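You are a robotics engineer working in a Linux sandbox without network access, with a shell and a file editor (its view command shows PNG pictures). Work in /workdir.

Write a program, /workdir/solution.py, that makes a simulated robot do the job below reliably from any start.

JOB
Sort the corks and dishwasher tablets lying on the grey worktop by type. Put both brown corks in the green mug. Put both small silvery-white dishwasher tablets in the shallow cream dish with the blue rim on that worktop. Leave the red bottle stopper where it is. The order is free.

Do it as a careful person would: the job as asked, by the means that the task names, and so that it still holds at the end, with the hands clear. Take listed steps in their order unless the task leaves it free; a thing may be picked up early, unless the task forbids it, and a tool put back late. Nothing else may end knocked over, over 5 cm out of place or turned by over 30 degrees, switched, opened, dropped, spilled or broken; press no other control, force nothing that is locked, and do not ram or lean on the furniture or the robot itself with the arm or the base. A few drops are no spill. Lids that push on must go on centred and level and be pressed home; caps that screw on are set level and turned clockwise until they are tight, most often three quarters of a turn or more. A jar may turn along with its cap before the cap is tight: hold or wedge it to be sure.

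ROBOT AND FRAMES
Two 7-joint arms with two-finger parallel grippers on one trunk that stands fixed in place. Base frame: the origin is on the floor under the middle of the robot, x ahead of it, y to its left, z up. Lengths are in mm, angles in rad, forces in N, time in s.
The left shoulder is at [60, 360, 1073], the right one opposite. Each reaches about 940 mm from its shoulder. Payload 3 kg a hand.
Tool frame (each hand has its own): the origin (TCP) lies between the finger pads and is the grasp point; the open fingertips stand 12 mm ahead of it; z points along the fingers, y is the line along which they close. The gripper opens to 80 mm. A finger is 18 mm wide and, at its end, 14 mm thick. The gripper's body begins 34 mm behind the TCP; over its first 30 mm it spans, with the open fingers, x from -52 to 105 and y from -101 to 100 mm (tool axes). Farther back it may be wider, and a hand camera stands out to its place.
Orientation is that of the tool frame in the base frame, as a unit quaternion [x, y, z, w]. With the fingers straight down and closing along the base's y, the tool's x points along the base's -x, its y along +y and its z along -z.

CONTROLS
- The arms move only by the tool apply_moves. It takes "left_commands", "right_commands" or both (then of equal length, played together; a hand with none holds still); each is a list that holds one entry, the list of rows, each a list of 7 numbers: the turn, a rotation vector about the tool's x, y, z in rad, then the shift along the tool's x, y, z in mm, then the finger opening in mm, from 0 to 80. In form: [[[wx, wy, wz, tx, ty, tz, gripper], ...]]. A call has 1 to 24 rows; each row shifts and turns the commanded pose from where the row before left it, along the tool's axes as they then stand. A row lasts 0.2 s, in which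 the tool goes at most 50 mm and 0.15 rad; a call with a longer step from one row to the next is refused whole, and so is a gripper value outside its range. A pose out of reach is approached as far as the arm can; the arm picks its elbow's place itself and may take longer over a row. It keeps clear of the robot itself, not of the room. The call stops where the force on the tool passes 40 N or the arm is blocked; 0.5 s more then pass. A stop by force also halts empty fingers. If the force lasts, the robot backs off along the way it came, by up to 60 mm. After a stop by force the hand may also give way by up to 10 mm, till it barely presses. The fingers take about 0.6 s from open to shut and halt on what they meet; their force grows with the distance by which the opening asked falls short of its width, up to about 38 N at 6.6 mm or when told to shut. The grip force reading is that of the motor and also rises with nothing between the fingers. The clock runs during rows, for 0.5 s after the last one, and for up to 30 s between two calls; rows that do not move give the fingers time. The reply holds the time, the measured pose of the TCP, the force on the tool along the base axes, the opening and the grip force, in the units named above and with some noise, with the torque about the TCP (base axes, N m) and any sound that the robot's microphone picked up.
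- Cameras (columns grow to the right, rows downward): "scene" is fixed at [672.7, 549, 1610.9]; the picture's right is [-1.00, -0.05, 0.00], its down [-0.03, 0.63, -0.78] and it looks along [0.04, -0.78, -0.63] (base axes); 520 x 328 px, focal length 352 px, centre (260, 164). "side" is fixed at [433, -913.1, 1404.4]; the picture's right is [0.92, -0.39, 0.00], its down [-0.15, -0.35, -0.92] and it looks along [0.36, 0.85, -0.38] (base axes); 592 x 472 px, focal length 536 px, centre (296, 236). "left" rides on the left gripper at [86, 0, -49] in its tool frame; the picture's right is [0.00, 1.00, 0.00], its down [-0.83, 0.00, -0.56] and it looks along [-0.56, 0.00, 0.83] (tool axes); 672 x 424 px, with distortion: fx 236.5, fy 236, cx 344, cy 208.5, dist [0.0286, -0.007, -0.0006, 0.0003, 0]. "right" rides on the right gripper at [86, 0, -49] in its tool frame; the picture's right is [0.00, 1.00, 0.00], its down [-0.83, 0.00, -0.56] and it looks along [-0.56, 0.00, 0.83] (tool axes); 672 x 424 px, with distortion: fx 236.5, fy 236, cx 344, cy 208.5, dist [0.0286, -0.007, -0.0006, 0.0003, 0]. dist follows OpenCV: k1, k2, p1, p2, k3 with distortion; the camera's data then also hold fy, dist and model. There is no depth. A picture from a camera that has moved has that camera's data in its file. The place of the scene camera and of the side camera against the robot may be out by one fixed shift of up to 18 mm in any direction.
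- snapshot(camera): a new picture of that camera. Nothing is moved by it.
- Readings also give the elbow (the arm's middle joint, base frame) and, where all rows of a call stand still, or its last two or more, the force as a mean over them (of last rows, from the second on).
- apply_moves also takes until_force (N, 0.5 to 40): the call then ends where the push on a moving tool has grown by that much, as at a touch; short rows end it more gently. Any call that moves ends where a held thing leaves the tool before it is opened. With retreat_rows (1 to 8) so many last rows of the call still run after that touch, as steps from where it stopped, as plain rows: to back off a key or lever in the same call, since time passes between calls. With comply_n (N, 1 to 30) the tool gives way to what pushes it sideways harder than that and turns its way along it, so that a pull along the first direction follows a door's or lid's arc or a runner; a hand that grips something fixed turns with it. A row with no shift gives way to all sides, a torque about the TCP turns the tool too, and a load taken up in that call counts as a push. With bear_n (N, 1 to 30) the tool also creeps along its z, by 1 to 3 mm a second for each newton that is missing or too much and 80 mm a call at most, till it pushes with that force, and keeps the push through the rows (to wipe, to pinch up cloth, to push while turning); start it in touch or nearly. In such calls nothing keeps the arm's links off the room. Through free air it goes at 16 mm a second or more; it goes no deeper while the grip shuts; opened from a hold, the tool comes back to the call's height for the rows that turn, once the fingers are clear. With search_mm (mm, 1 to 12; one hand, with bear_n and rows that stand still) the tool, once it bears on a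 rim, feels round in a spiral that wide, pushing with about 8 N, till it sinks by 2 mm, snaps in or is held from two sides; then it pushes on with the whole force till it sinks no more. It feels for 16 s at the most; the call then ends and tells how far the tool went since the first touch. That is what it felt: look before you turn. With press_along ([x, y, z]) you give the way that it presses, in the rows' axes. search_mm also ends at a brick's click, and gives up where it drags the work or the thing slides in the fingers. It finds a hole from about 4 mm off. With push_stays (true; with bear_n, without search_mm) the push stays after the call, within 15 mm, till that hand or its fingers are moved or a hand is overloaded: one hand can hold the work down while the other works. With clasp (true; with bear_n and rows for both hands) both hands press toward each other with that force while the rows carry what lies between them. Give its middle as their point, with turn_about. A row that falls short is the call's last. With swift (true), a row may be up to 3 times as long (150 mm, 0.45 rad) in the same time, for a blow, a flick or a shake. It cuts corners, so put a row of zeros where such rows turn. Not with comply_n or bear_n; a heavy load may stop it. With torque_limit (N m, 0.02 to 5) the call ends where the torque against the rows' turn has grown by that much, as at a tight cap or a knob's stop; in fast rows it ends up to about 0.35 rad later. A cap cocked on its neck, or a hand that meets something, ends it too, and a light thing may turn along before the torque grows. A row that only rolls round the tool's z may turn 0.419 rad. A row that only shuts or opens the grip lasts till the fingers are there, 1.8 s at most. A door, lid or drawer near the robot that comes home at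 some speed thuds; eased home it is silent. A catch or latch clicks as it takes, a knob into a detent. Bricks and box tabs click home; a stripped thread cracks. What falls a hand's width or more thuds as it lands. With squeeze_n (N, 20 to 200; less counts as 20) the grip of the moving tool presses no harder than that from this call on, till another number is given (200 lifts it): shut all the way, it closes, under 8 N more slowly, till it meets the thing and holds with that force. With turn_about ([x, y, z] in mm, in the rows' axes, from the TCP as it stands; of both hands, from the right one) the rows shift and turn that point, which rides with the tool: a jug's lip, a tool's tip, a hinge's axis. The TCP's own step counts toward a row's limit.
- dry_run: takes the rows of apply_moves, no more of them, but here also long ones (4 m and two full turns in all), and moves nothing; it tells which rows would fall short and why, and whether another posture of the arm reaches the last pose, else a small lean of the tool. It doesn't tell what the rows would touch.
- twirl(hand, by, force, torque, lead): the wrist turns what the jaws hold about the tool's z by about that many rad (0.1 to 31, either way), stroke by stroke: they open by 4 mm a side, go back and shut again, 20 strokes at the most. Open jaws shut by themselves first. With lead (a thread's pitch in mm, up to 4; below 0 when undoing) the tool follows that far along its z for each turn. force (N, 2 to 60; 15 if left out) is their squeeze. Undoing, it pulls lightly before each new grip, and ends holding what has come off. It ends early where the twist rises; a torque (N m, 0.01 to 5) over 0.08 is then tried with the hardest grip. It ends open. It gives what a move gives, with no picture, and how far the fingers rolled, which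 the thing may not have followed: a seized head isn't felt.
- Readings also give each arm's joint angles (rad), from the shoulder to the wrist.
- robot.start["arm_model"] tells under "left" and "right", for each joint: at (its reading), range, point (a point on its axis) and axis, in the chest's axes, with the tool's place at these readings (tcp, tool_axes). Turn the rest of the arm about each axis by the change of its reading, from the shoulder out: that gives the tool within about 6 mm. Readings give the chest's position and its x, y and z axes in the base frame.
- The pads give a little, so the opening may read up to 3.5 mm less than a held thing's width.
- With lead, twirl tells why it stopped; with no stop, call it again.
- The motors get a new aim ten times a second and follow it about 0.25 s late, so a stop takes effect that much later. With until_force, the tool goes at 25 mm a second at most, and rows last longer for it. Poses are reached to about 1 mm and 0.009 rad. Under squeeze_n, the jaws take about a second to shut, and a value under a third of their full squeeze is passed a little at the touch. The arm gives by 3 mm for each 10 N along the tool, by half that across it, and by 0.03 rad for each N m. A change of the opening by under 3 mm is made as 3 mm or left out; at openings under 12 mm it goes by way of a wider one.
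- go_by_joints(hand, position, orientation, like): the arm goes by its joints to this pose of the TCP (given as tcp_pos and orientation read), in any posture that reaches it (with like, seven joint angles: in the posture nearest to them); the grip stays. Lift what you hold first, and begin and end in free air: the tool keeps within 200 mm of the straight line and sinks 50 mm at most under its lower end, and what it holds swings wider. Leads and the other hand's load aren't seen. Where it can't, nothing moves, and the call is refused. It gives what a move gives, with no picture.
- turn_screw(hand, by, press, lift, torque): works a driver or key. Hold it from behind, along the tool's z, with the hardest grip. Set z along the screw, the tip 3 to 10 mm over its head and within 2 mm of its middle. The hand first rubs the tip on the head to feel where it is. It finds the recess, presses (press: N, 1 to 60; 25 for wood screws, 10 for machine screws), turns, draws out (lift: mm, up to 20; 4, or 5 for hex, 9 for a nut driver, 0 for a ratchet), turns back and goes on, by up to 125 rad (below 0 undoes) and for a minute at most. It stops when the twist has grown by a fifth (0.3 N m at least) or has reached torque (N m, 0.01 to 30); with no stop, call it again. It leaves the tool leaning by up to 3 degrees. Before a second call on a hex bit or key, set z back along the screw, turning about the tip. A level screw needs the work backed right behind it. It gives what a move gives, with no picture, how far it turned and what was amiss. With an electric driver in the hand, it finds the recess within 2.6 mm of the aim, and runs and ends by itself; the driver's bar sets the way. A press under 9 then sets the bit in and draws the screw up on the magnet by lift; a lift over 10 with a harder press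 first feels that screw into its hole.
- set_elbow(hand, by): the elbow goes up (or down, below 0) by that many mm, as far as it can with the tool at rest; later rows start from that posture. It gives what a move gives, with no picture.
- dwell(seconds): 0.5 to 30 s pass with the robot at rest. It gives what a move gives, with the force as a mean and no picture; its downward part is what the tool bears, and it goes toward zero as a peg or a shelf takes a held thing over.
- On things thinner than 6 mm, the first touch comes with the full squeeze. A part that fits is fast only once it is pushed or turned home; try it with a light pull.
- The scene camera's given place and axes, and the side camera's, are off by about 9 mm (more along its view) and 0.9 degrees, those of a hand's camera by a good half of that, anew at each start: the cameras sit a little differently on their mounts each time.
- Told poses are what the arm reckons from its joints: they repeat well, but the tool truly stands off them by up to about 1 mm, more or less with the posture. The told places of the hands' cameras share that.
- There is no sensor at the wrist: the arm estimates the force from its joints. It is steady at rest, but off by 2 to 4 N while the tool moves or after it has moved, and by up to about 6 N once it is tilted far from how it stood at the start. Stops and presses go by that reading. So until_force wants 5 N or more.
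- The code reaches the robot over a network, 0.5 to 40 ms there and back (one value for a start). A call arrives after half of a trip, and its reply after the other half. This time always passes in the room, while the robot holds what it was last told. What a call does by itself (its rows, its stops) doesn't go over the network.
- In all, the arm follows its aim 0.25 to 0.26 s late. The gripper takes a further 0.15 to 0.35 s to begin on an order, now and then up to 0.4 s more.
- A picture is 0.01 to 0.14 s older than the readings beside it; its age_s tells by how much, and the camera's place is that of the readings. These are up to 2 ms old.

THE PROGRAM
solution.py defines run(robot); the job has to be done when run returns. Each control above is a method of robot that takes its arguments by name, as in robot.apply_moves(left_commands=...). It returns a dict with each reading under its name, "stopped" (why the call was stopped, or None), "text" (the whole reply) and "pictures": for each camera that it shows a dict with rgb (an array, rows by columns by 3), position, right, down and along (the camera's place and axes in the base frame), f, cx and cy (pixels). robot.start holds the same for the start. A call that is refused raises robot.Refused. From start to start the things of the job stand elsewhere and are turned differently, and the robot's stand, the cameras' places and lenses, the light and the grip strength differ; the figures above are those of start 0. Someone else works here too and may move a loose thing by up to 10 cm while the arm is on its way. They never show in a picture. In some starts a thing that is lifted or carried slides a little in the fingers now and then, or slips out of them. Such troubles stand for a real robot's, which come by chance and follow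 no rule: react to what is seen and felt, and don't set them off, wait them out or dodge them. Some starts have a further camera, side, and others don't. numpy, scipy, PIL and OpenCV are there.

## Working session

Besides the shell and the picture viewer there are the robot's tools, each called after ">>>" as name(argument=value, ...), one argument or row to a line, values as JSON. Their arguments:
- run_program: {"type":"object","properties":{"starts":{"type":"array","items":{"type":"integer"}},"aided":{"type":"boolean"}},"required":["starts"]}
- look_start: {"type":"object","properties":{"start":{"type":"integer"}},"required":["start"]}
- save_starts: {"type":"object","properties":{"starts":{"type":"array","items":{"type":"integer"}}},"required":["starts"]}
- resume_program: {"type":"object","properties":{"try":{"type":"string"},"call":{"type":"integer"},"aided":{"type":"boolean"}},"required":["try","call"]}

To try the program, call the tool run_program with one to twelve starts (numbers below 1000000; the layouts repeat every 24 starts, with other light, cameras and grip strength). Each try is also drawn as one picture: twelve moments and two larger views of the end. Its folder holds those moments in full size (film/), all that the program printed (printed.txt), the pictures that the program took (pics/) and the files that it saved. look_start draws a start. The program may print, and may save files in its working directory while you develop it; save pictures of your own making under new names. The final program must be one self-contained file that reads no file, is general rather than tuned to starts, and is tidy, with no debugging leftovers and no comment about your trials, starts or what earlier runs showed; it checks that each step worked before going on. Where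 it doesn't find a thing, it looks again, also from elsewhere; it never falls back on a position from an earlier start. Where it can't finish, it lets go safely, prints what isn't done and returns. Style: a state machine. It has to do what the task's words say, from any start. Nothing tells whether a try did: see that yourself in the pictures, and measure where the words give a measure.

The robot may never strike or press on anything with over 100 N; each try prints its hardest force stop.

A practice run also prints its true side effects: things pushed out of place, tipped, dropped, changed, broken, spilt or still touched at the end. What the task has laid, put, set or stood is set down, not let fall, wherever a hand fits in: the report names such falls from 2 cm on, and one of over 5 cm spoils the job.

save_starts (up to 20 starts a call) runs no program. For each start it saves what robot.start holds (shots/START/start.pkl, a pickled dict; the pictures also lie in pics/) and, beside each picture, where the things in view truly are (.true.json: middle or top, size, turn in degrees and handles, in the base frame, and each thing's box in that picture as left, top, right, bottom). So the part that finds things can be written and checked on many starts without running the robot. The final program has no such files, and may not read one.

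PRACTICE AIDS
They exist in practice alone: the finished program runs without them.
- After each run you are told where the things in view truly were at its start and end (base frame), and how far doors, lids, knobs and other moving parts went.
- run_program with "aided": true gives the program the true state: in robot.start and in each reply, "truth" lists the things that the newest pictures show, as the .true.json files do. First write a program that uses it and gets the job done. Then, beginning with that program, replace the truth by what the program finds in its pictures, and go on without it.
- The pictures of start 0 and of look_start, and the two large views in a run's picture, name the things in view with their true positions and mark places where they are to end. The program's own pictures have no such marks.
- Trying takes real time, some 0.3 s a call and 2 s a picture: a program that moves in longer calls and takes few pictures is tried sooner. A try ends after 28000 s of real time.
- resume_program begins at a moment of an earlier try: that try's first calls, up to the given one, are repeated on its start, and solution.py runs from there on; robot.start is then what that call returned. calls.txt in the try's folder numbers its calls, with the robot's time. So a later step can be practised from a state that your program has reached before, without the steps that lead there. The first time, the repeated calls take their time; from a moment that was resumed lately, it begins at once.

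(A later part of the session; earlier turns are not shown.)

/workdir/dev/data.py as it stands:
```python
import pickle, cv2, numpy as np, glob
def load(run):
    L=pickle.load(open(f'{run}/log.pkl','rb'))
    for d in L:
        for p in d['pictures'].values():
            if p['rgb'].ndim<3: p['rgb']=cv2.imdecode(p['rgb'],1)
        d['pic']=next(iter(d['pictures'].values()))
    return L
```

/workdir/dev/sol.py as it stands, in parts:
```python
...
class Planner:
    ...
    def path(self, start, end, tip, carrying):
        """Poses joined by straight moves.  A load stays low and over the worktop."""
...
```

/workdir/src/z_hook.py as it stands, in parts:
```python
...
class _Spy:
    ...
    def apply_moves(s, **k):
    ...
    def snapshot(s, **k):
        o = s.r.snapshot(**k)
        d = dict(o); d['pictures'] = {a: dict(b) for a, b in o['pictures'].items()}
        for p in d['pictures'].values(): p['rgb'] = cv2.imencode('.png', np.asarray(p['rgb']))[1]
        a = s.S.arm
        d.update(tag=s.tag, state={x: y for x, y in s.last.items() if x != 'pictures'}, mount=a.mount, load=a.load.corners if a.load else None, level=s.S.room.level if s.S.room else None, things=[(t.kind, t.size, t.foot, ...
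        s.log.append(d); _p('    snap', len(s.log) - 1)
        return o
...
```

```bash
cd /workdir && cat > dev/tr.sh <<'E'
#!/bin/bash
# tr.sh run from to : compact trace
sed -n "$2,$3p" $1/trace.txt | sed -E 's/ elb \[[^]]*\]//; s/ +/ /g; s/\{.cork.: ([0-9]), .tablet.: ([0-9])\}/{\1\2}/; s/cpu [0-9.]+ //; s/([0-9])\.[0-9]?([] ])/\1\2/g; s/stopper\[[^ ]* [^ ]* [^ ]* ?[^ ]*//' | cut -c1-${W:-250}
E
chmod +x dev/tr.sh; grep -n '>>' runs/013_start111/trace.txt | tr '\n' ' ' | sed 's/>> //g'; echo; dev/tr.sh runs/013_start111 36 66
```

```text
1:survey 30:choose 32:approach 36:grasp 41:carry 46:recover 52:check 56:choose 58:approach 62:choose 64:approach 68:grasp 73:carry 77:recover 83:check 91:choose 93:approach 99:grasp 105:carry 109:release 116:check 122:choose 124:approach 128:choose 130:approach 134:grasp 139:carry 143:recover 147:check 153:choose 155:approach 161:grasp 166:carry 172:release 178:check 182:choose 184:approach 190:grasp 195:carry 201:release 204:recover 208:check 212:choose 214:review 224:choose 226:retire 
>> grasp
 #30 t=47 n=21 [680 -57 906 197 0 0] w 40 0 F [-0.7, 0.2, 0] 
 #31 t=50 n=4 [680 -57 906 197 0 0] w 21 24 F [-0.7, 0.3, 0] 
 #32 t=51 n=4 [680 -57 947 197 0 0] w 21 24 F [-0.3, -1.0, -1] 
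 -> CARRY {00} target tablet[679 -57 890]/17/h15/0.90 pick [679 -57 905 197 0 0] 0 
>> carry
 #33 t=57 n=9 [698 -27 946 151 6 6] w 21 23 F [-1.9, 0.8, -1] 
 #34 t=60 n=13 [718 24 950 78 12 5] w 21 24 F [-0.8, -0.3, -1] 
 #35 t=63 n=9 [755 66 951 38 12 2] w 35 0 F [0.3, -1.3, 0] STOP injected drop | h: 35 right_grip_force: 0 right_joint angles: [0.613, 0.913, -0.08, 1.038, -0.028, 0.99, -0.073] right_elbow: [309.0, -192.9, 1200] right joints allow a turn about the to
 #36 t=66 n=4 [755 66 951 38 12 2] w 0 2 F [0.3, -1.3, 0] 
>> recover
 #37 t=70 n=6 [715 77 976 60 21 -5] w 79 0 F [-0.8, -0.5, -0] 
 #38 t=72 n=4 [710 85 989 75 21 -9] w 79 0 F [-1.1, -0.6, -0] 
 #39 t=74 n=11 [ 714 101 1026 134 21 -19] w 79 0 F [-0.3, -0.7, -0] 
 snap 14
 -> CHECK {00} cork[ 726 -329 888]/0/h24/0.64 cork[ 637 -149 888]/0/h24/0.64 tablet[ 664 -243 890 ]/41/h15/0.90 mug[ 947 -354 894]/0/h95/0.75  ]/0/h30/0.47 tablet[682 32 890]/-41/h15/0.91 dish[702 33 893]/0/h23/0.83 
>> check
 #41 t=76 n=4 [ 714 101 1026 134 21 -19] w 79 0 F [-0.2, -0.5, -0] 
 snap 15
 -> CHOOSE {01} cork[ 726 -329 888]/0/h24/0.64 cork[ 637 -149 888]/0/h24/0.64 tablet[ 664 -243 890 ]/41/h15/0.90 mug[ 947 -354 894]/0/h95/0.75  ]/0/h30/0.47 dish[702 33 893]/0/h23/0.83 tablet[682 32 890]/-41/h15/0.91 
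>> choose
 -> APPROACH {01} target cork[ 637 -149 888]/0/h24/0.64 pick [ 629 -149 905 180 15 0] 1 
>> approach
 #43 t=80 n=12 [ 564 -129 979 180 8 0] w 43 0 F [-0.4, 1.0, -0] 
 snap 16
 -> CHOOSE {01} cork[ 726 -329 888]/0/h24/0.64 tablet[ 664 -243 890 ]/41/h15/0.90 mug[ 947 -354 894]/0/h95/0.75  ]/0/h30/0.47 dish[702 33 893]/0/h23/0.83 tablet[682 32 890]/-41/h15/0.91 cork[ 637 -149 890]/0/h24/0.74 
>> choose
 -> APPROACH {01} target cork[ 637 -149 890]/0/h24/0.74 pick [ 629 -150 907 180 15 0] 1 
>> approach
 #45 t=82 n=3 [ 609 -150 979 180 15 0] w 43 0 F [-1.1, 0.5, 0] 
 snap 17
```

```bash
cd /workdir && python - <<'E'
import sys; sys.path.insert(0,'dev')
from common import *
L=load('runs/013_start111')
for i,d in enumerate(L):
    print(i,d['tag'],[(t['name'][-4:],np.int32(t['centre']).tolist()) for t in d['truth'] if 'dishw' in t['name']]) if i>12 else 0
E
grep -n '>>' runs/013_start112/trace.txt | tr '\n' ' ' | sed 's/>> //g' | cut -c1-700
```

```text
13 approach [('blet', [680, -57, 897]), ('dish', [739, 77, 902]), ('blet', [665, -244, 897])]
14 recover [('blet', [685, 32, 901]), ('dish', [702, 32, 902]), ('blet', [665, -244, 897])]
15 check [('blet', [685, 32, 901]), ('dish', [702, 32, 902]), ('blet', [665, -244, 897])]
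16 approach [('blet', [685, 32, 901]), ('dish', [702, 32, 902]), ('blet', [665, -244, 897])]
17 approach [('blet', [685, 32, 901]), ('dish', [702, 32, 902]), ('blet', [665, -244, 897])]
18 recover [('blet', [685, 32, 901]), ('dish', [702, 32, 902]), ('blet', [665, -244, 897])]
19 check [('blet', [685, 32, 901]), ('dish', [702, 32, 902]), ('blet', [665, -244, 897])]
20 check [('blet', [685, 32, 901]), ('dish', [702, 32, 902]), ('blet', [665, -244, 897])]
21 approach [('blet', [685, 32, 901]), ('dish', [702, 32, 902]), ('blet', [665, -244, 897])]
22 carry [('blet', [685, 32, 901]), ('dish', [702, 32, 902]), ('blet', [716, 37, 942])]
23 check [('blet', [685, 33, 901]), ('dish', [702, 32, 902]), ('blet', [718, 41, 909])]
24 check [('blet', [685, 33, 901]), ('dish', [702, 32, 902]), ('blet', [718, 41, 909])]
25 approach [('blet', [685, 33, 901]), ('dish', [702, 32, 902]), ('blet', [718, 41, 909])]
26 approach [('blet', [685, 33, 901]), ('dish', [702, 32, 902]), ('blet', [718, 41, 909])]
27 recover [('blet', [685, 33, 901]), ('dish', [702, 32, 902]), ('blet', [718, 41, 909])]
28 check [('blet', [685, 33, 901]), ('dish', [702, 32, 902]), ('blet', [718, 41, 909])]
29 check [('blet', [685, 33, 901]), ('dish', [702, 32, 902]), ('blet', [718, 41, 909])]
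30 approach [('blet', [685, 33, 901]), ('dish', [702, 32, 902]), ('blet', [718, 41, 909])]
31 carry [('blet', [685, 33, 901]), ('dish', [702, 32, 902]), ('blet', [718, 41, 909])]
32 check [('blet', [685, 33, 901]), ('dish', [702, 32, 902]), ('blet', [718, 41, 909])]
33 approach [('blet', [685, 33, 901]), ('dish', [702, 32, 902]), ('blet', [718, 41, 909])]
34 carry [('blet', [685, 33, 901]), ('dish', [702, 32, 902]), ('blet', [718, 41, 909])]
35 recover [('blet', [685, 33, 901]), ('dish', [702, 32, 902]), ('blet', [718, 41, 909])]
36 check [('blet', [685, 33, 901]), ('dish', [702, 32, 902]), ('blet', [718, 41, 909])]
37 review [('blet', [685, 33, 901]), ('dish', [702, 32, 902]), ('blet', [718, 41, 909])]
38 review [('blet', [685, 33, 901]), ('dish', [702, 32, 902]), ('blet', [718, 41, 909])]
39 review [('blet', [685, 33, 901]), ('dish', [702, 32, 902]), ('blet', [718, 41, 909])]
1:survey 30:choose 32:approach 36:grasp 41:carry 45:release 50:check 54:choose 56:approach 62:grasp 67:carry 73:release 78:check 86:choose 88:approach 92:choose 94:approach 98:grasp 103:carry 107:recover 113:check 121:choose 123:approach 129:grasp 135:carry 141:release 147:check 151:choose 153:approach 159:choose 161:approach 165:grasp 169:choose 171:approach 174:grasp 178:choose 180:approach 183:grasp 187:choose 189:approach 192:grasp 196:choose 198:approach 202:grasp 207:choose 209:approach 212:grasp 218:carry 222:recover 226:choose 228:approach 232:grasp 237:carry 241:carry 246:recover 252:check 260:choose 262:search 268:choose 270:search 276:choose 278:search 284:choose 286:search 290:ch
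```

```bash
cd /workdir && sed -n 30,40p runs/013_start111/calls.txt | cut -c1-120; cat > solution.py <<'E'
def run(robot):
    o = robot.snapshot(camera="scene")
    print(o["time"], o["right_tcp_pos"], [(t["name"][-6:], t["centre"], t["yaw"]) for t in o["truth"] if "dishw" in t["name"]])
E
```

```text
30 47.9 s apply_moves
31 50.0 s apply_moves
32 51.4 s apply_moves
33 57.8 s apply_moves
34 60.9 s apply_moves
35 63.2 s apply_moves
36 66.0 s apply_moves
37 70.7 s apply_moves
38 72.0 s apply_moves
39 74.8 s apply_moves
40 74.8 s snapshot
```

>>> resume_program(
  try="runs/013_start111",
  call=34,
  aided=true,
)

```text
start 111: the program crashed; ended at 61 s after 1 calls; force stops 0; side effects: dishwasher tablet is still touched; picture: runs/014_start111/film.png
truly, at the start (base frame, mm): cork middle [638.0, -150.0, 902.0], turned -90.0 degrees; mug middle [956.0, -373.0, 942.0], turned -70.0 degrees; cork middle [728.0, -330.0, 902.0], turned -90.0 degrees; dishwasher detergent tablet middle [680.0, -57.0, 897.0], turned 18.0 degrees; dishwasher tablet dish middle [739.0, 77.0, 902.0], turned -5.0 degrees; dishwasher detergent tablet middle [665.0, -244.0, 897.0], turned -139.0 degrees; bottle stopper middle [925.0, -250.0, 909.0], turned -90.0 degrees; tea towel middle [796.0, -507.0, 1126.0], its own corners [[759.0, -553.0, 891.0], [701.0, -553.0, 951.0], [793.0, -503.0, 1495.0], [761.0, -441.0, 1111.0]], 8% lying open; battery table lamp middle [909.0, 75.0, 1036.0], turned -90.0 degrees; kitchen roll middle [850.0, -165.0, 1002.0], turned -90.0 degrees; lamp button middle [865.0, 75.0, 908.0], slid to -0.0 (shut 0.0, open 4.0)
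truly, at the end (base frame, mm): cork middle [638.0, -150.0, 902.0], turned -90.0 degrees; mug middle [956.0, -373.0, 942.0], turned -70.0 degrees; cork middle [728.0, -330.0, 902.0], turned -90.0 degrees; dishwasher detergent tablet middle [720.0, 24.0, 941.0], turned -101.0 degrees; dishwasher tablet dish middle [739.0, 77.0, 902.0], turned -5.0 degrees; dishwasher detergent tablet middle [665.0, -244.0, 897.0], turned -139.0 degrees; bottle stopper middle [925.0, -250.0, 909.0], turned -90.0 degrees; lamp button middle [865.0, 75.0, 908.0], slid to -0.0 (shut 0.0, open 4.0); battery table lamp middle [909.0, 75.0, 1036.0], turned -90.0 degrees; cutlery drawer middle [756.0, 91.0, 753.0], slid to 0.0 (shut 0.0, open 359.0); kitchen roll middle [850.0, -165.0, 1002.0], turned -90.0 degrees; tall glass middle [1000.0, -100.0, 955.0], turned -90.0 degrees; tall glass middle [1030.0, -175.0, 955.0], turned -90.0 degrees; utensil drawer middle [756.0, -311.0, 753.0], slid to 0.0 (shut 0.0, open 359.0); oil bottle middle [1010.0, -265.0, 1063.0], turned -102.0 degrees
truly, parts that move: lamp button slides from 0 (shut) to 4 (open) mm: -0 at the start, -0 to -0 on the way, -0 at the end; cutlery drawer slides from 0 (shut) to 359 (open) mm: 0 at the start, 0 to 0 on the way, 0 at the end; utensil drawer slides from 0 (shut) to 359 (open) mm: 0 at the start, 0 to 0 on the way, 0 at the end
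Traceback (most recent call last):
  File "solution.py", line 3, in run
    print(o["time"], o["right_tcp_pos"], [(t["name"][-6:], t["centre"], t["yaw"]) for t in o["truth"] if "dishw" in t["name"]])
          ~^^^^^^^^
KeyError: 'time'
```

```bash
cd /workdir && cat > solution.py <<'E'
import pickle, numpy as np
C = pickle.load(open('/workdir/runs/013_start111/calls.pkl', 'rb'))
def run(robot):
    calls = [c for c in C if c[2]['time'] > robot.start['time'] + .1][:5]
    for tag, k, o in calls:
        r = robot.apply_moves(**k); o = robot.snapshot(camera="scene")
        print(r["time"], r["right_tcp_pos"], r.get('heard'), [(t["name"][-4:], t["centre"], t["yaw"]) for t in o["truth"] if "dishw" in t["name"] and t['centre'][1] > -100])
E
python - <<'E'
import pickle,numpy as np
C = pickle.load(open('/workdir/runs/013_start111/calls.pkl', 'rb'))
calls=[c[1] for c in C if c[2]['time']>61.0][:5]
def r(x): return np.round(x,4).tolist() if isinstance(x,list) else x
calls=[{a:r(b) for a,b in k.items()} for k in calls]
open('/workdir/solution.py','w').write(f'''CALLS={calls!r}
def run(robot):
    for k in CALLS:
        r = robot.apply_moves(**k); o = robot.snapshot(camera="scene")
        print(r["time"], r["right_tcp_pos"], r.get('heard'), [(t["name"][-4:], t["centre"], t["yaw"]) for t in o["truth"] if "dishw" in t["name"] and t['centre'][1] > -100])
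''')
E
```

```text
(no output)
```

>>> resume_program(
  try="runs/013_start111",
  call=34,
  aided=true,
)

```text
start 111: the program ran to its end; ended at 72 s after 10 calls; force stops 0; side effects: dishwasher detergent tablet was let fall 4 cm into its place; picture: runs/015_start111/film.png
truly, at the start (base frame, mm): cork middle [638.0, -150.0, 902.0], turned -90.0 degrees; mug middle [956.0, -373.0, 942.0], turned -70.0 degrees; cork middle [728.0, -330.0, 902.0], turned -90.0 degrees; dishwasher detergent tablet middle [680.0, -57.0, 897.0], turned 18.0 degrees; dishwasher tablet dish middle [739.0, 77.0, 902.0], turned -5.0 degrees; dishwasher detergent tablet middle [665.0, -244.0, 897.0], turned -139.0 degrees; bottle stopper middle [925.0, -250.0, 909.0], turned -90.0 degrees; tea towel middle [796.0, -507.0, 1126.0], its own corners [[759.0, -553.0, 891.0], [701.0, -553.0, 951.0], [793.0, -503.0, 1495.0], [761.0, -441.0, 1111.0]], 8% lying open; battery table lamp middle [909.0, 75.0, 1036.0], turned -90.0 degrees; kitchen roll middle [850.0, -165.0, 1002.0], turned -90.0 degrees; lamp button middle [865.0, 75.0, 908.0], slid to -0.0 (shut 0.0, open 4.0)
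truly, at the end (base frame, mm): cork middle [638.0, -150.0, 902.0], turned -90.0 degrees; mug middle [956.0, -373.0, 942.0], turned -70.0 degrees; cork middle [728.0, -330.0, 902.0], turned -90.0 degrees; dishwasher detergent tablet middle [745.0, 77.0, 901.0], turned -166.0 degrees; dishwasher tablet dish middle [739.0, 77.0, 902.0], turned -5.0 degrees; dishwasher detergent tablet middle [665.0, -244.0, 897.0], turned -139.0 degrees; bottle stopper middle [925.0, -250.0, 909.0], turned -90.0 degrees; lamp button middle [865.0, 75.0, 908.0], slid to -0.0 (shut 0.0, open 4.0); battery table lamp middle [909.0, 75.0, 1036.0], turned -90.0 degrees; cutlery drawer middle [756.0, 91.0, 753.0], slid to 0.0 (shut 0.0, open 359.0); kitchen roll middle [850.0, -165.0, 1002.0], turned -90.0 degrees; tall glass middle [1000.0, -100.0, 955.0], turned -90.0 degrees; tall glass middle [1030.0, -175.0, 955.0], turned -90.0 degrees
truly, parts that move: lamp button slides from 0 (shut) to 4 (open) mm: -0 at the start, -0 to -0 on the way, -0 at the end; cutlery drawer slides from 0 (shut) to 359 (open) mm: 0 at the start, 0 to 0 on the way, 0 at the end; utensil drawer slides from 0 (shut) to 359 (open) mm: 0 at the start, 0 to 0 on the way, 0 at the end; oven temperature dial turns from 0 (shut) to 260 (open) degrees: 0 at the start, 0 to 0 on the way, 0 at the end
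63.2 [755.5, 66.3, 950.8] None [('blet', [745.0, 77.0, 901.0], -166.0), ('dish', [739.0, 77.0, 902.0], -5.0)]
66.0 [755.5, 66.2, 950.9] None [('blet', [745.0, 77.0, 901.0], -166.0), ('dish', [739.0, 77.0, 902.0], -5.0)]
67.8 [715.1, 76.7, 976.2] None [('blet', [745.0, 77.0, 901.0], -166.0), ('dish', [739.0, 77.0, 902.0], -5.0)]
69.2 [709.8, 84.8, 989.8] None [('blet', [745.0, 77.0, 901.0], -166.0), ('dish', [739.0, 77.0, 902.0], -5.0)]
72.0 [714.2, 100.6, 1025.6] None [('blet', [745.0, 77.0, 901.0], -166.0), ('dish', [739.0, 77.0, 902.0], -5.0)]
```

```bash
cd /workdir; ls; ls runs | tail -30; wc -l src/*.py; cat dev/build.sh; cat dev/tr.sh
```

```text
dev
out
pics
runs
shots
solution.py
src
src_v1
start0
009_start35
009_start37
009_start41
010_start120019
010_start12014
010_start240020
010_start24015
010_start2404
010_start360021
010_start480022
010_start48016
010_start720023
010_start7212
010_start96018
011_start101
011_start102
011_start103
011_start104
012_start105
012_start106
012_start107
012_start108
013_start109
013_start110
013_start111
013_start112
013_start113
013_start114
014_start111
015_start111
  172 src/a_head.py
  330 src/b_see.py
  121 src/c_room.py
  224 src/d_plan.py
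   98 src/e_arm.py
  324 src/f_sorter.py
   72 src/z_hook.py
 1341 total
#!/bin/bash
cd /workdir; cat src/[a-y]_*.py > dev/sol.py
if [ "$1" = hook ]; then (cat dev/sol.py src/z_hook.py; echo "INJ = dict($2)") > solution.py; fi
if [ "$1" = final ]; then cp dev/sol.py solution.py; fi
#!/bin/bash
# tr.sh run from to : compact trace
sed -n "$2,$3p" $1/trace.txt | sed -E 's/ elb \[[^]]*\]//; s/ +/ /g; s/\{.cork.: ([0-9]), .tablet.: ([0-9])\}/{\1\2}/; s/cpu [0-9.]+ //; s/([0-9])\.[0-9]?([] ])/\1\2/g; s/stopper\[[^ ]* [^ ]* [^ ]* ?[^ ]*//' | cut -c1-${W:-250}
```

```bash
cd /workdir; cat src/a_head.py src/b_see.py
```

```text
"""Sort the corks into the green mug and the dishwasher tablets into the dish.

The right hand does the work and its camera does the looking.  A survey calibrates that camera,
maps the obstacles by stereo and finds the things by fitting their outlines.  A state machine
(class Sorter) then moves one thing at a time and checks every step.

Lengths are in mm and angles in rad, in the base frame.  A pose is six numbers: the TCP's place,
the hand's yaw, and the lean of the fingers from straight down toward +x and toward +y.
"""
import enum
import itertools
from dataclasses import dataclass

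import cv2
import numpy as np
from scipy import ndimage
from scipy.optimize import least_squares
from scipy.spatial.transform import Rotation

rad = np.radians

# The things: length, width and height of each way in which they can rest.
SIZES = {
    "cork": [(44, 24, 24), (24, 24, 44)],
    "tablet": [(34, 22, 15), (34, 15, 22), (22, 15, 34)],
    "mug": [(82, 82, 95)],
    "dish": [(124, 124, 23)],
    "stopper": [(36, 36, 30)],
}
GOAL = {"cork": "mug", "tablet": "dish"}
WANTED = 2
MUG_WALL = 4.5
DISH_PROFILE = (31, 62), (4, 23)    # radii, and the heights of its inside there

# The arm.
SHOULDER = np.array([60.0, -360.0, 1073.0])
UPPER_ARM, FOREARM, FOREARM_KINK = 326.6, 392.8, rad(12.1)
HAND_LENGTH, WRIST_OFFSET = 207.0, 88.0
FINGERS_DOWN = np.diag([-1.0, 1.0, -1.0])
CAMERA = np.array([86.0, 0.0, -49.0])
OPEN = 80.0
UP = np.array([0.0, 0.0, 1.0])


class Hindered(Exception):
    """A move could not be planned, or not be made as planned."""


class Slipped(Exception):
    """The load has left the fingers."""


# ---------------------------------------------------------------------------------- geometry

def unit(v):
    return v / np.maximum(np.linalg.norm(v, axis=-1, keepdims=True), 1e-9)


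def dot(a, b):
    return (a * b).sum(-1, keepdims=True)


def norm(v):
    return np.linalg.norm(v, axis=-1)


def heading(angle):
    return np.stack([np.cos(angle), np.sin(angle), 0 * angle], -1)


def turn_z(angle):
    return Rotation.from_rotvec([0, 0, angle]).as_matrix()


def lattice(*axes):
    return np.array(list(itertools.product(*axes)), float)


def make_pose(place, yaw, tilt):
    """Tilt leans the fingers away from the camera, so that both stay equally high."""
    turn = np.stack([yaw, tilt * np.cos(yaw), tilt * np.sin(yaw)], -1)
    return np.concatenate(np.broadcast_arrays(place, turn), -1)


def shifted(poses, shifts):
    return poses + np.concatenate([shifts, np.zeros(np.shape(shifts))], -1)


def tool_axes(poses):
    """The tool's axes, as the columns of one matrix for each pose."""
    flat = np.reshape(poses, (-1, 6))
    zero = np.zeros(len(flat))
    lean = Rotation.from_rotvec(np.c_[flat[:, 5], -flat[:, 4], zero])
    yaw = Rotation.from_rotvec(np.c_[zero, zero, flat[:, 3]])
    return ((lean * yaw).as_matrix() @ FINGERS_DOWN).reshape(np.shape(poses)[:-1] + (3, 3))


def pose_of(place, axes, near_yaw):
    pose = np.r_[place, 0, np.arccos(np.clip(-axes[2, 2], -1, 1)) * unit(axes[:2, 2])]
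    rest = FINGERS_DOWN @ tool_axes(pose).T @ axes @ FINGERS_DOWN
    pose[3] = near_yaw + wrapped(np.arctan2(rest[1, 0], rest[0, 0]) - near_yaw)
    return pose


def wrapped(angle, period=2 * np.pi):
    return (angle + period / 2) % period - period / 2


def ring(radius, height, count=24):
    a = np.linspace(0, 2 * np.pi, count, endpoint=False)
    return np.c_[radius * np.cos(a), radius * np.sin(a), np.full(count, float(height))]


@dataclass(eq=False)
class Thing:
    kind: str
    size: tuple
    foot: np.ndarray    # the middle of its underside
    yaw: float = 0.0
    score: float = 0.0  # how well its outline matched, up to 1

    @property
    def middle(self):
        return self.foot + [0, 0, self.size[2] / 2]

    @property
    def top(self):
        return self.foot[2] + self.size[2]

    @property
    def upright_round(self):
        return self.size[0] == self.size[1]

    def gap_to(self, other):
        return np.linalg.norm(self.foot[:2] - other.foot[:2])

    def corners(self):
        """Points whose convex hull is the thing."""
        a, b, h = self.size[0] / 2, self.size[1] / 2, self.size[2]
        if self.kind == "mug":
            own = np.r_[ring(a - 8, 0), ring(a - 2, 9), ring(a, h, 36)]
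        elif self.kind == "dish":
            own = np.r_[ring(a / 2, 0), ring(a, h - 1, 48)]
        elif self.kind == "tablet":
            own = np.concatenate([
                lattice((i - a, a - i), (j - b, b - j), (k, h - k))
                for i, j, k in ((0.3, 2.3, 2.3), (2.3, 0.3, 2.3), (2.3, 2.3, 0.3))])
        elif self.upright_round:
            own = np.r_[ring(a, 0, 16), ring(a, h, 16)]
        else:
            own = np.r_[ring(b, 0.5 - a, 16), ring(b, a - 0.5, 16)][:, ::-1] + [0, 0, b]
        return own @ turn_z(self.yaw).T + self.foot

    def distance(self, points):
        """Signed distance from the points to the thing; the mug and the dish are hollow."""
        d = points - self.middle
        up = np.abs(d[..., 2]) - self.size[2] / 2
        if self.upright_round:
            out = np.hypot(d[..., 0], d[..., 1]) - self.size[0] / 2
            if self.kind == "mug":
                out = np.abs(out + MUG_WALL / 2) - MUG_WALL / 2
            elif self.kind == "dish":
                up = points[..., 2] - self.foot[2] - np.interp(norm(d[..., :2]), *DISH_PROFILE)
            parts = [out, up]
        else:
            parts = [np.abs(d @ heading(self.yaw)) - self.size[0] / 2,
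                     np.abs(d @ heading(self.yaw + np.pi / 2)) - self.size[1] / 2, up]
        outside = np.sqrt(sum(np.maximum(p, 0) ** 2 for p in parts))
        return outside + np.minimum(np.maximum.reduce(parts), 0)

    def holds(self, other):
        return self.gap_to(other) < self.size[0] / 2 - 8


# ------------------------------------------------------------------------------------ camera

class View:
    """A picture of the hand camera, with the camera's place and what the fingers hide."""

    def __init__(self, picture, pose, opening, carried=None):
        self.rgb = np.ascontiguousarray(picture["rgb"], np.uint8)
        self.lens = np.array([[picture["f"], 0, picture["cx"]],
                              [0, picture.get("fy", picture["f"]), picture["cy"]], [0, 0, 1.0]])
        self.dist = np.array(picture.get("dist", np.zeros(5)), float)
        self.told_place = np.array(picture["position"], float)
        self.told_axes = Rotation.from_matrix(
            np.array([picture["right"], picture["down"], picture["along"]]).T).as_matrix()
        self.pose, self.opening, self.carried = pose, opening, carried
        self.set_mount(np.zeros(6))

    def set_mount(self, mount):
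        """Correct the told place by a shift and a turn, both in the camera's axes."""
        self.place = self.told_place + self.told_axes @ mount[:3]
        self.axes = self.told_axes @ Rotation.from_rotvec(mount[3:]).as_matrix()
        self.cues = {}
        self.clear = np.ones(self.rgb.shape[:2], np.uint8)
        pad = lattice((-11, 11), (-2, 16), (-9, 11))
        stem = np.r_[lattice((-11, 11), (7, 17), (-6,)), lattice((-13, 13), (11, 29), (-36,))]
        parts = [(part + [0, self.opening / 2, 0]) * [1, side, 1]
                 for part in (pad, stem) for side in (-1, 1)]
        parts.append(lattice((-24, 22), (-60, 60), (-36,)))
        if self.carried is not None:
            parts.append(self.carried)
        for part in parts:
            pixels, _ = self.project(part @ tool_axes(self.pose).T + self.pose[:3])
            cv2.fillConvexPoly(self.clear, cv2.convexHull(np.int32(pixels)), 0)

    def project(self, points):
        """Pixels and depths of points in the base frame."""
        local = (points - self.place) @ self.axes
        depth = local[..., 2]
        x, y = np.clip(np.moveaxis(local[..., :2], -1, 0) / np.maximum(depth, 1e-3), -2, 2)
        k1, k2, p1, p2, k3 = self.dist
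        r2 = x * x + y * y
        gain = 1 + r2 * (k1 + r2 * (k2 + r2 * k3))
        u = x * gain + 2 * p1 * x * y + p2 * (r2 + 2 * x * x)
        v = y * gain + 2 * p2 * x * y + p1 * (r2 + 2 * y * y)
        return np.stack([u, v], -1) * self.lens.diagonal()[:2] + self.lens[:2, 2], depth

    def rays(self, pixels):
        """Directions of pixels in the camera's axes, at unit depth."""
        flat = cv2.undistortPoints(np.float64(pixels)[:, None], self.lens, self.dist)[:, 0]
        return np.c_[flat, np.ones(len(flat))]

    def cue(self, name):
        """A picture in which one kind of thing is bright; NaN where the hand hides the view."""
        if name not in self.cues:
            blur, dark = (2.0, 2) if name == "dim red" else (0.7, 12)
            plain = np.moveaxis(cv2.GaussianBlur(np.float32(self.rgb), (0, 0), blur), -1, 0)
            r, g, b = np.log(plain + dark)
            green = plain[1] - plain[2] - 2 * np.maximum(plain[0] - 1.1 * plain[1], 0)
            image = {"light": (r + g + b) / 3, "brown": r - b, "red": r - g, "dim red": r - g,
                     "blue": b - r, "green": np.log(np.maximum(green, 0) + 50)}[name]
            self.cues[name] = np.where(self.clear, image, np.nan).astype(np.float32)
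        return self.cues[name]

    def read(self, name, pixels):
        grid = np.float32(pixels).reshape(-1, pixels.shape[-2], 2)
        values = cv2.remap(self.cue(name), grid, None, cv2.INTER_LINEAR, borderValue=np.nan)
        return values.reshape(pixels.shape[:-1])

    def read_at(self, name, points):
        return self.read(name, self.project(points)[0])


def calibrate(views):
    """The camera's offset on its mount that makes features agree between the views."""
    sift = cv2.SIFT_create(1500, contrastThreshold=0.015, enable_precise_upscale=True)
    found = []
    for view in views:
        mask = cv2.erode(view.clear, np.ones((41, 41), np.uint8))
        keys, marks = sift.detectAndCompute(cv2.cvtColor(view.rgb, cv2.COLOR_RGB2GRAY), mask)
        if len(keys) > 10:
            marks = np.sqrt(marks / marks.sum(1, keepdims=True))
            found.append((view, view.rays([key.pt for key in keys]), marks))

    def misfit(mount, one, two, rays_one, rays_two):
        turn = Rotation.from_rotvec(mount[3:]).as_matrix()
        axes_one, axes_two = one.told_axes @ turn, two.told_axes @ turn
        base = two.told_place - one.told_place + (two.told_axes - one.told_axes) @ mount[:3]
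        u, v = rays_one @ axes_one.T, rays_two @ axes_two.T
        line_two, line_one = np.cross(base, u), np.cross(v, base)
        slope = np.c_[(line_two @ axes_two)[:, :2], (line_one @ axes_one)[:, :2]]
        return one.lens[0, 0] * (line_two * v).sum(1) / (np.linalg.norm(slope, axis=1) + 1e-9)

    pairs = []
    for (one, rays_one, marks_one), (two, rays_two, marks_two) in itertools.combinations(found, 2):
        nearest = cv2.BFMatcher().knnMatch(marks_one, marks_two, k=2)
        i, j = np.array([(m.queryIdx, m.trainIdx) for m, rival in nearest
                         if m.distance < 0.75 * rival.distance], int).reshape(-1, 2).T
        likely = np.abs(misfit(np.zeros(6), one, two, rays_one[i], rays_two[j])) < 12
        pairs.append((one, two, rays_one[i[likely]], rays_two[j[likely]]))
    if sum(len(pair[2]) for pair in pairs) < 150:
        return np.zeros(6)

    def misfits(mount):
        return np.concatenate([misfit(mount, *pair) for pair in pairs] + [0.3 * mount / spread])

    mount, spread = np.zeros(6), np.repeat([5.0, 0.01], 3)
    for tolerance in (2.0, 0.7, 0.4):
        mount = least_squares(misfits, mount, loss="cauchy", f_scale=tolerance, x_scale=spread).x
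    return mount if np.median(np.abs(misfits(mount))) < 1.5 else np.zeros(6)


class DepthMap:
    """Stereo depth from two views that stand side by side, the first at the picture's left."""

    def __init__(self, one, two):
        base = two.place - one.place
        down = unit(np.cross(one.axes[:, 2], base))
        self.place, self.axes = one.place, np.c_[unit(base), down, np.cross(unit(base), down)]
        span, focal = 112, one.lens[0, 0]
        height, width = one.rgb.shape[0], one.rgb.shape[1] + span
        self.lens = np.array([[focal, 0, (width + span) / 2], [0, focal, height / 2], [0, 0, 1]])
        images, clear = [], []
        for view in (one, two):
            maps = cv2.initUndistortRectifyMap(view.lens, view.dist, self.axes.T @ view.axes,
                                               self.lens, (width, height), cv2.CV_32FC1)
            smooth = cv2.GaussianBlur(view.rgb, (0, 0), 0.7)
            images.append(cv2.remap(smooth, *maps, cv2.INTER_LINEAR))
            mask = cv2.erode(view.clear, np.ones((5, 5), np.uint8))
            clear.append(cv2.remap(mask, *maps, cv2.INTER_NEAREST) > 0)
        matcher = cv2.StereoSGBM_create(
            8, span - 16, 5, P1=300, P2=2400, disp12MaxDiff=1, preFilterCap=31, uniquenessRatio=8,
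            speckleWindowSize=100, speckleRange=1, mode=cv2.STEREO_SGBM_MODE_HH)
        shift = matcher.compute(*images) / 16.0
        row, column = np.mgrid[:height, :width]
        partner = np.clip(np.rint(column - shift).astype(int), 0, width - 1)
        good = (shift > 8) & clear[0] & clear[1][row, partner]
        self.depth = np.float32(
            np.where(good, focal * np.linalg.norm(base) / np.maximum(shift, 1), np.nan))

    def points(self):
        row, column = np.nonzero(np.isfinite(self.depth))
        rays = np.c_[column, row, np.ones(len(row))] @ np.linalg.inv(self.lens).T
        return rays * self.depth[row, column, None] @ self.axes.T + self.place

    def behind(self, points):
        """How far a sheet of points lies behind the surface seen; NaN where none was seen."""
        local = (points - np.float32(self.place)) @ np.float32(self.lens @ self.axes.T).T
        pixels = local[..., :2] / np.maximum(local[..., 2:], 1e-3)
        return local[..., 2] - cv2.remap(self.depth, pixels, None, cv2.INTER_NEAREST,
                                         borderValue=np.nan)


def find_worktop(depth_maps):
    """The commonest height ahead of the robot, and the x at which that surface begins."""
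    points = np.concatenate([depth.points() for depth in depth_maps])
    x, _, z = points[(points[:, 0] > 400) & (points[:, 0] < 1050)].T
    counts, edges = np.histogram(z, np.arange(600, 1100, 2))
    peak = edges[ndimage.gaussian_filter1d(counts * 1.0, 2).argmax()] + 1
    on_it = np.abs(z - peak) < 10
    return np.median(z[on_it]), np.percentile(x[on_it], 2)


# --------------------------------------------------------------------------- finding things

# The cue that shows a thing against its surroundings, and a contrast that is clear in that cue.
CUES = {"cork": ("brown", 0.25), "tablet": ("light", 0.12),
        "mug": ("green", 0.2), "dish": ("blue", 0.12), "stopper": ("red", 0.5)}
GOOD_FIT = {"cork": 0.52, "tablet": 0.76, "mug": 0.58, "dish": 0.5, "stopper": 0.33}


def outline(thing, view, count=48):
    """Evenly spaced points on the thing's outline, and its outward directions in the picture."""
    corners = thing.corners()
    pixels, _ = view.project(corners)
    loop = cv2.convexHull(np.float32(pixels), returnPoints=False)[:, 0]
    loop = np.r_[loop, loop[0]]
    sides = np.diff(pixels[loop], axis=0)
    run = np.r_[0, np.cumsum(np.linalg.norm(sides, axis=1))]
    at = (np.arange(count) + 0.5) / count * run[-1]
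    points = np.stack([np.interp(at, run, c) for c in corners[loop].T], 1)
    side = unit(sides[np.clip(np.searchsorted(run, at) - 1, 0, len(sides) - 1)])
    return points, np.c_[side[:, 1], -side[:, 0]]


def in_picture(thing, view):
    """Whether enough of the thing's outline is in the picture, and not behind the hand."""
    share = np.isfinite(view.read_at("light", outline(thing, view)[0])).mean()
    return share >= (0.8 if thing.kind in GOAL else 0.4)


def outline_scores(thing, views, shifts, slack):
    """For each shift of the thing, how well the pictures show an edge all round it."""
    cue, contrast = CUES[thing.kind]
    total, seen = np.zeros(len(shifts)), np.zeros(len(shifts))
    for view in views:
        points, outward = outline(thing, view)
        pixels, depth = view.project(points + shifts[:, None])
        scale = view.lens[0, 0] / max(depth.mean(), 30)
        step = outward * max(1.2, max(slack, 1.0) * scale)
        inside, outside = view.read(cue, pixels - step), view.read(cue, pixels + step)
        if thing.kind == "dish":
            width = outward * 2.2 * scale
            inside = view.read(cue, pixels - 0.5 * width)
            outside = (view.read(cue, pixels - 2 * width - step)
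                       + view.read(cue, pixels + width + step)) / 2
        edge = (inside - outside) / contrast
        total += np.nansum(edge / (0.5 + np.abs(edge)), 1) / len(points)
        seen += np.isfinite(edge).mean(1)
    return total / np.maximum(seen, 0.5)


def fit(guess, views, reach):
    """The place and turn within reach of the guess at which the thing's outline fits best."""
    free_height = len(views) > 2 or guess.kind in GOAL.values()
    best, step = guess, reach / 4
    turns = np.linspace(-np.pi / 2, np.pi / 2, 12, endpoint=False)
    shifts = lattice(range(-4, 5), range(-4, 5), (0,))
    for level in itertools.count(1):
        tried = []
        for turn in (0,) if guess.upright_round else turns:
            thing = Thing(best.kind, best.size, best.foot, best.yaw + turn)
            scores = outline_scores(thing, views, shifts * step, 0.7 * step)
            thing.foot, thing.score = best.foot + shifts[scores.argmax()] * step, scores.max()
            tried.append(thing)
        best = max(tried, key=lambda t: t.score)
        if step < 0.5 and level > 3:
            return best
        step, turns = step * 0.6, np.array([-1, 0, 1]) * rad(12) * 0.6 ** (level - 1)
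        shifts = lattice(range(-2, 3), range(-2, 3), range(-2, 3) if free_height else (0,))


def likely_places(kind, views, level, edge):
    """Where a thing of this kind may stand, from the views laid over each other as a plan."""
    cue, contrast = CUES[kind]
    length, width, height = SIZES[kind][0]
    cell = 3
    xs, ys = np.arange(edge - 60, edge + 580, cell), np.arange(-650, 350, cell)
    z = level + (height if kind == "dish" else height / 2)
    plan = np.stack(np.broadcast_arrays(xs[:, None], ys, z), -1)
    radius = np.hypot(*np.mgrid[-25:26, -25:26]) * cell
    if kind == "dish":
        core = np.abs(radius - length / 2 + 1) < 3
        round_it = np.abs(np.abs(radius - length / 2 + 1) - 8) < 3
    else:
        core, round_it = radius < width / 2, np.abs(radius - length / 2 - 12) < 4
    pattern = np.float32(core / core.sum() - round_it / round_it.sum())
    total, seen = np.zeros(plan.shape[:2]), np.zeros(plan.shape[:2])
    for view in views:
        image = view.read_at(cue, plan)
        known = np.isfinite(image)
        if known.any():
            filled = np.where(known, image, np.median(image[known]))
            total += np.tanh(cv2.filter2D(filled, -1, pattern) / (3 * contrast))
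            seen += cv2.blur(np.float32(known), (9, 9))
    response = total / np.maximum(seen, max(1, len(views) / 3))
    response[xs < edge - 10] = 0
    i, j = np.nonzero((response == ndimage.maximum_filter(response, 9)) & (response > 0.06))
    order = np.argsort(-response[i, j])
    return np.c_[xs[i], ys[j], np.full(len(i), level)][order]


def looks_right(thing, views):
    """Whether the thing has the right colour, and a small one stands out from all round it."""
    if thing.kind in ("mug", "stopper"):
        return True
    if thing.kind in GOAL and outline_scores(thing, views, np.zeros((1, 3)), 4.0)[0] < 0.55:
        return False
    core = thing.middle + 0.5 * (thing.corners() - thing.middle)
    around = ring(thing.size[0] / 2 + 14, 0) + thing.foot
    red, brown = (np.nanmedian([view.read_at(cue, core) for view in views])
                  - np.nanmedian([view.read_at(cue, around) for view in views])
                  for cue in ("red", "brown"))
    if thing.kind == "cork":
        return brown > 0.28 and 0.05 < red < 0.7 * brown
    return brown < (0.18 if thing.kind == "tablet" else 0.3) and red < 0.12


def identify(kind, place, views, room):
    """The thing of this kind near the place, in the way of resting that fits best; or None."""
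    guesses = [Thing(kind, size, place) for size in SIZES[kind]]
    showing = [view for view in views if room.shows(view, guesses[0])]
    if not showing:
        return None
    best = None
    for guess in guesses:
        thing = fit(guess, showing, 30 if kind == "mug" else 12)
        if best is None or thing.score > best.score + 0.05:
            best = thing
        if not 0.3 < best.score < 0.8:
            break
    showing = [view for view in showing if room.shows(view, best)]
    if showing and best.score > GOOD_FIT[kind] and looks_right(best, showing):
        return best
    return None


def find(kind, views, room, near=None, within=0):
    """The things of this kind that the views show, the surest first."""
    places = likely_places(kind, views, room.level, room.edge)
    if near is not None:
        places = places[norm(places[:, :2] - near[:2]) < within]
    fitted = [identify(kind, place, views, room) for place in places[:10 if kind in GOAL else 3]]
    things = []
    for thing in sorted(filter(None, fitted), key=lambda t: -t.score):
        if all(thing.gap_to(other) > 0.8 * thing.size[1] for other in things):
            things.append(thing)
    return things


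def find_again(thing, view):
    """The known thing, fitted to a close view; None if it is no longer there."""
    again = fit(thing, [view], 14)
    return again if again.score > 0.8 * GOOD_FIT[thing.kind] else None


def has_moved(old, new, views):
    """Whether the views show a thing at a new place, and show that it has left its old one."""
    return old.gap_to(new) > 15 and any(
        in_picture(old, view) and not find_again(old, view) for view in views)


def corks_in(mug, view):
    """How many corks lie in the mug, by the area of its bottom that is redder than its rim."""
    across = lattice(*[range(-30, 31, 2)] * 2, (18,))
    bottom = across[norm(across[:, :2]) < 30] + mug.foot
    rim = ring(mug.size[0] / 2 - 3, mug.size[2] - 3) + mug.foot
    redder = view.read_at("dim red", bottom) - np.nanmedian(view.read_at("dim red", rim))
    area = 4 * np.sum(redder > max(0.6 * np.nanpercentile(redder, 92), 0.2))
    return int(area > 600) + int(area > 1470)
```

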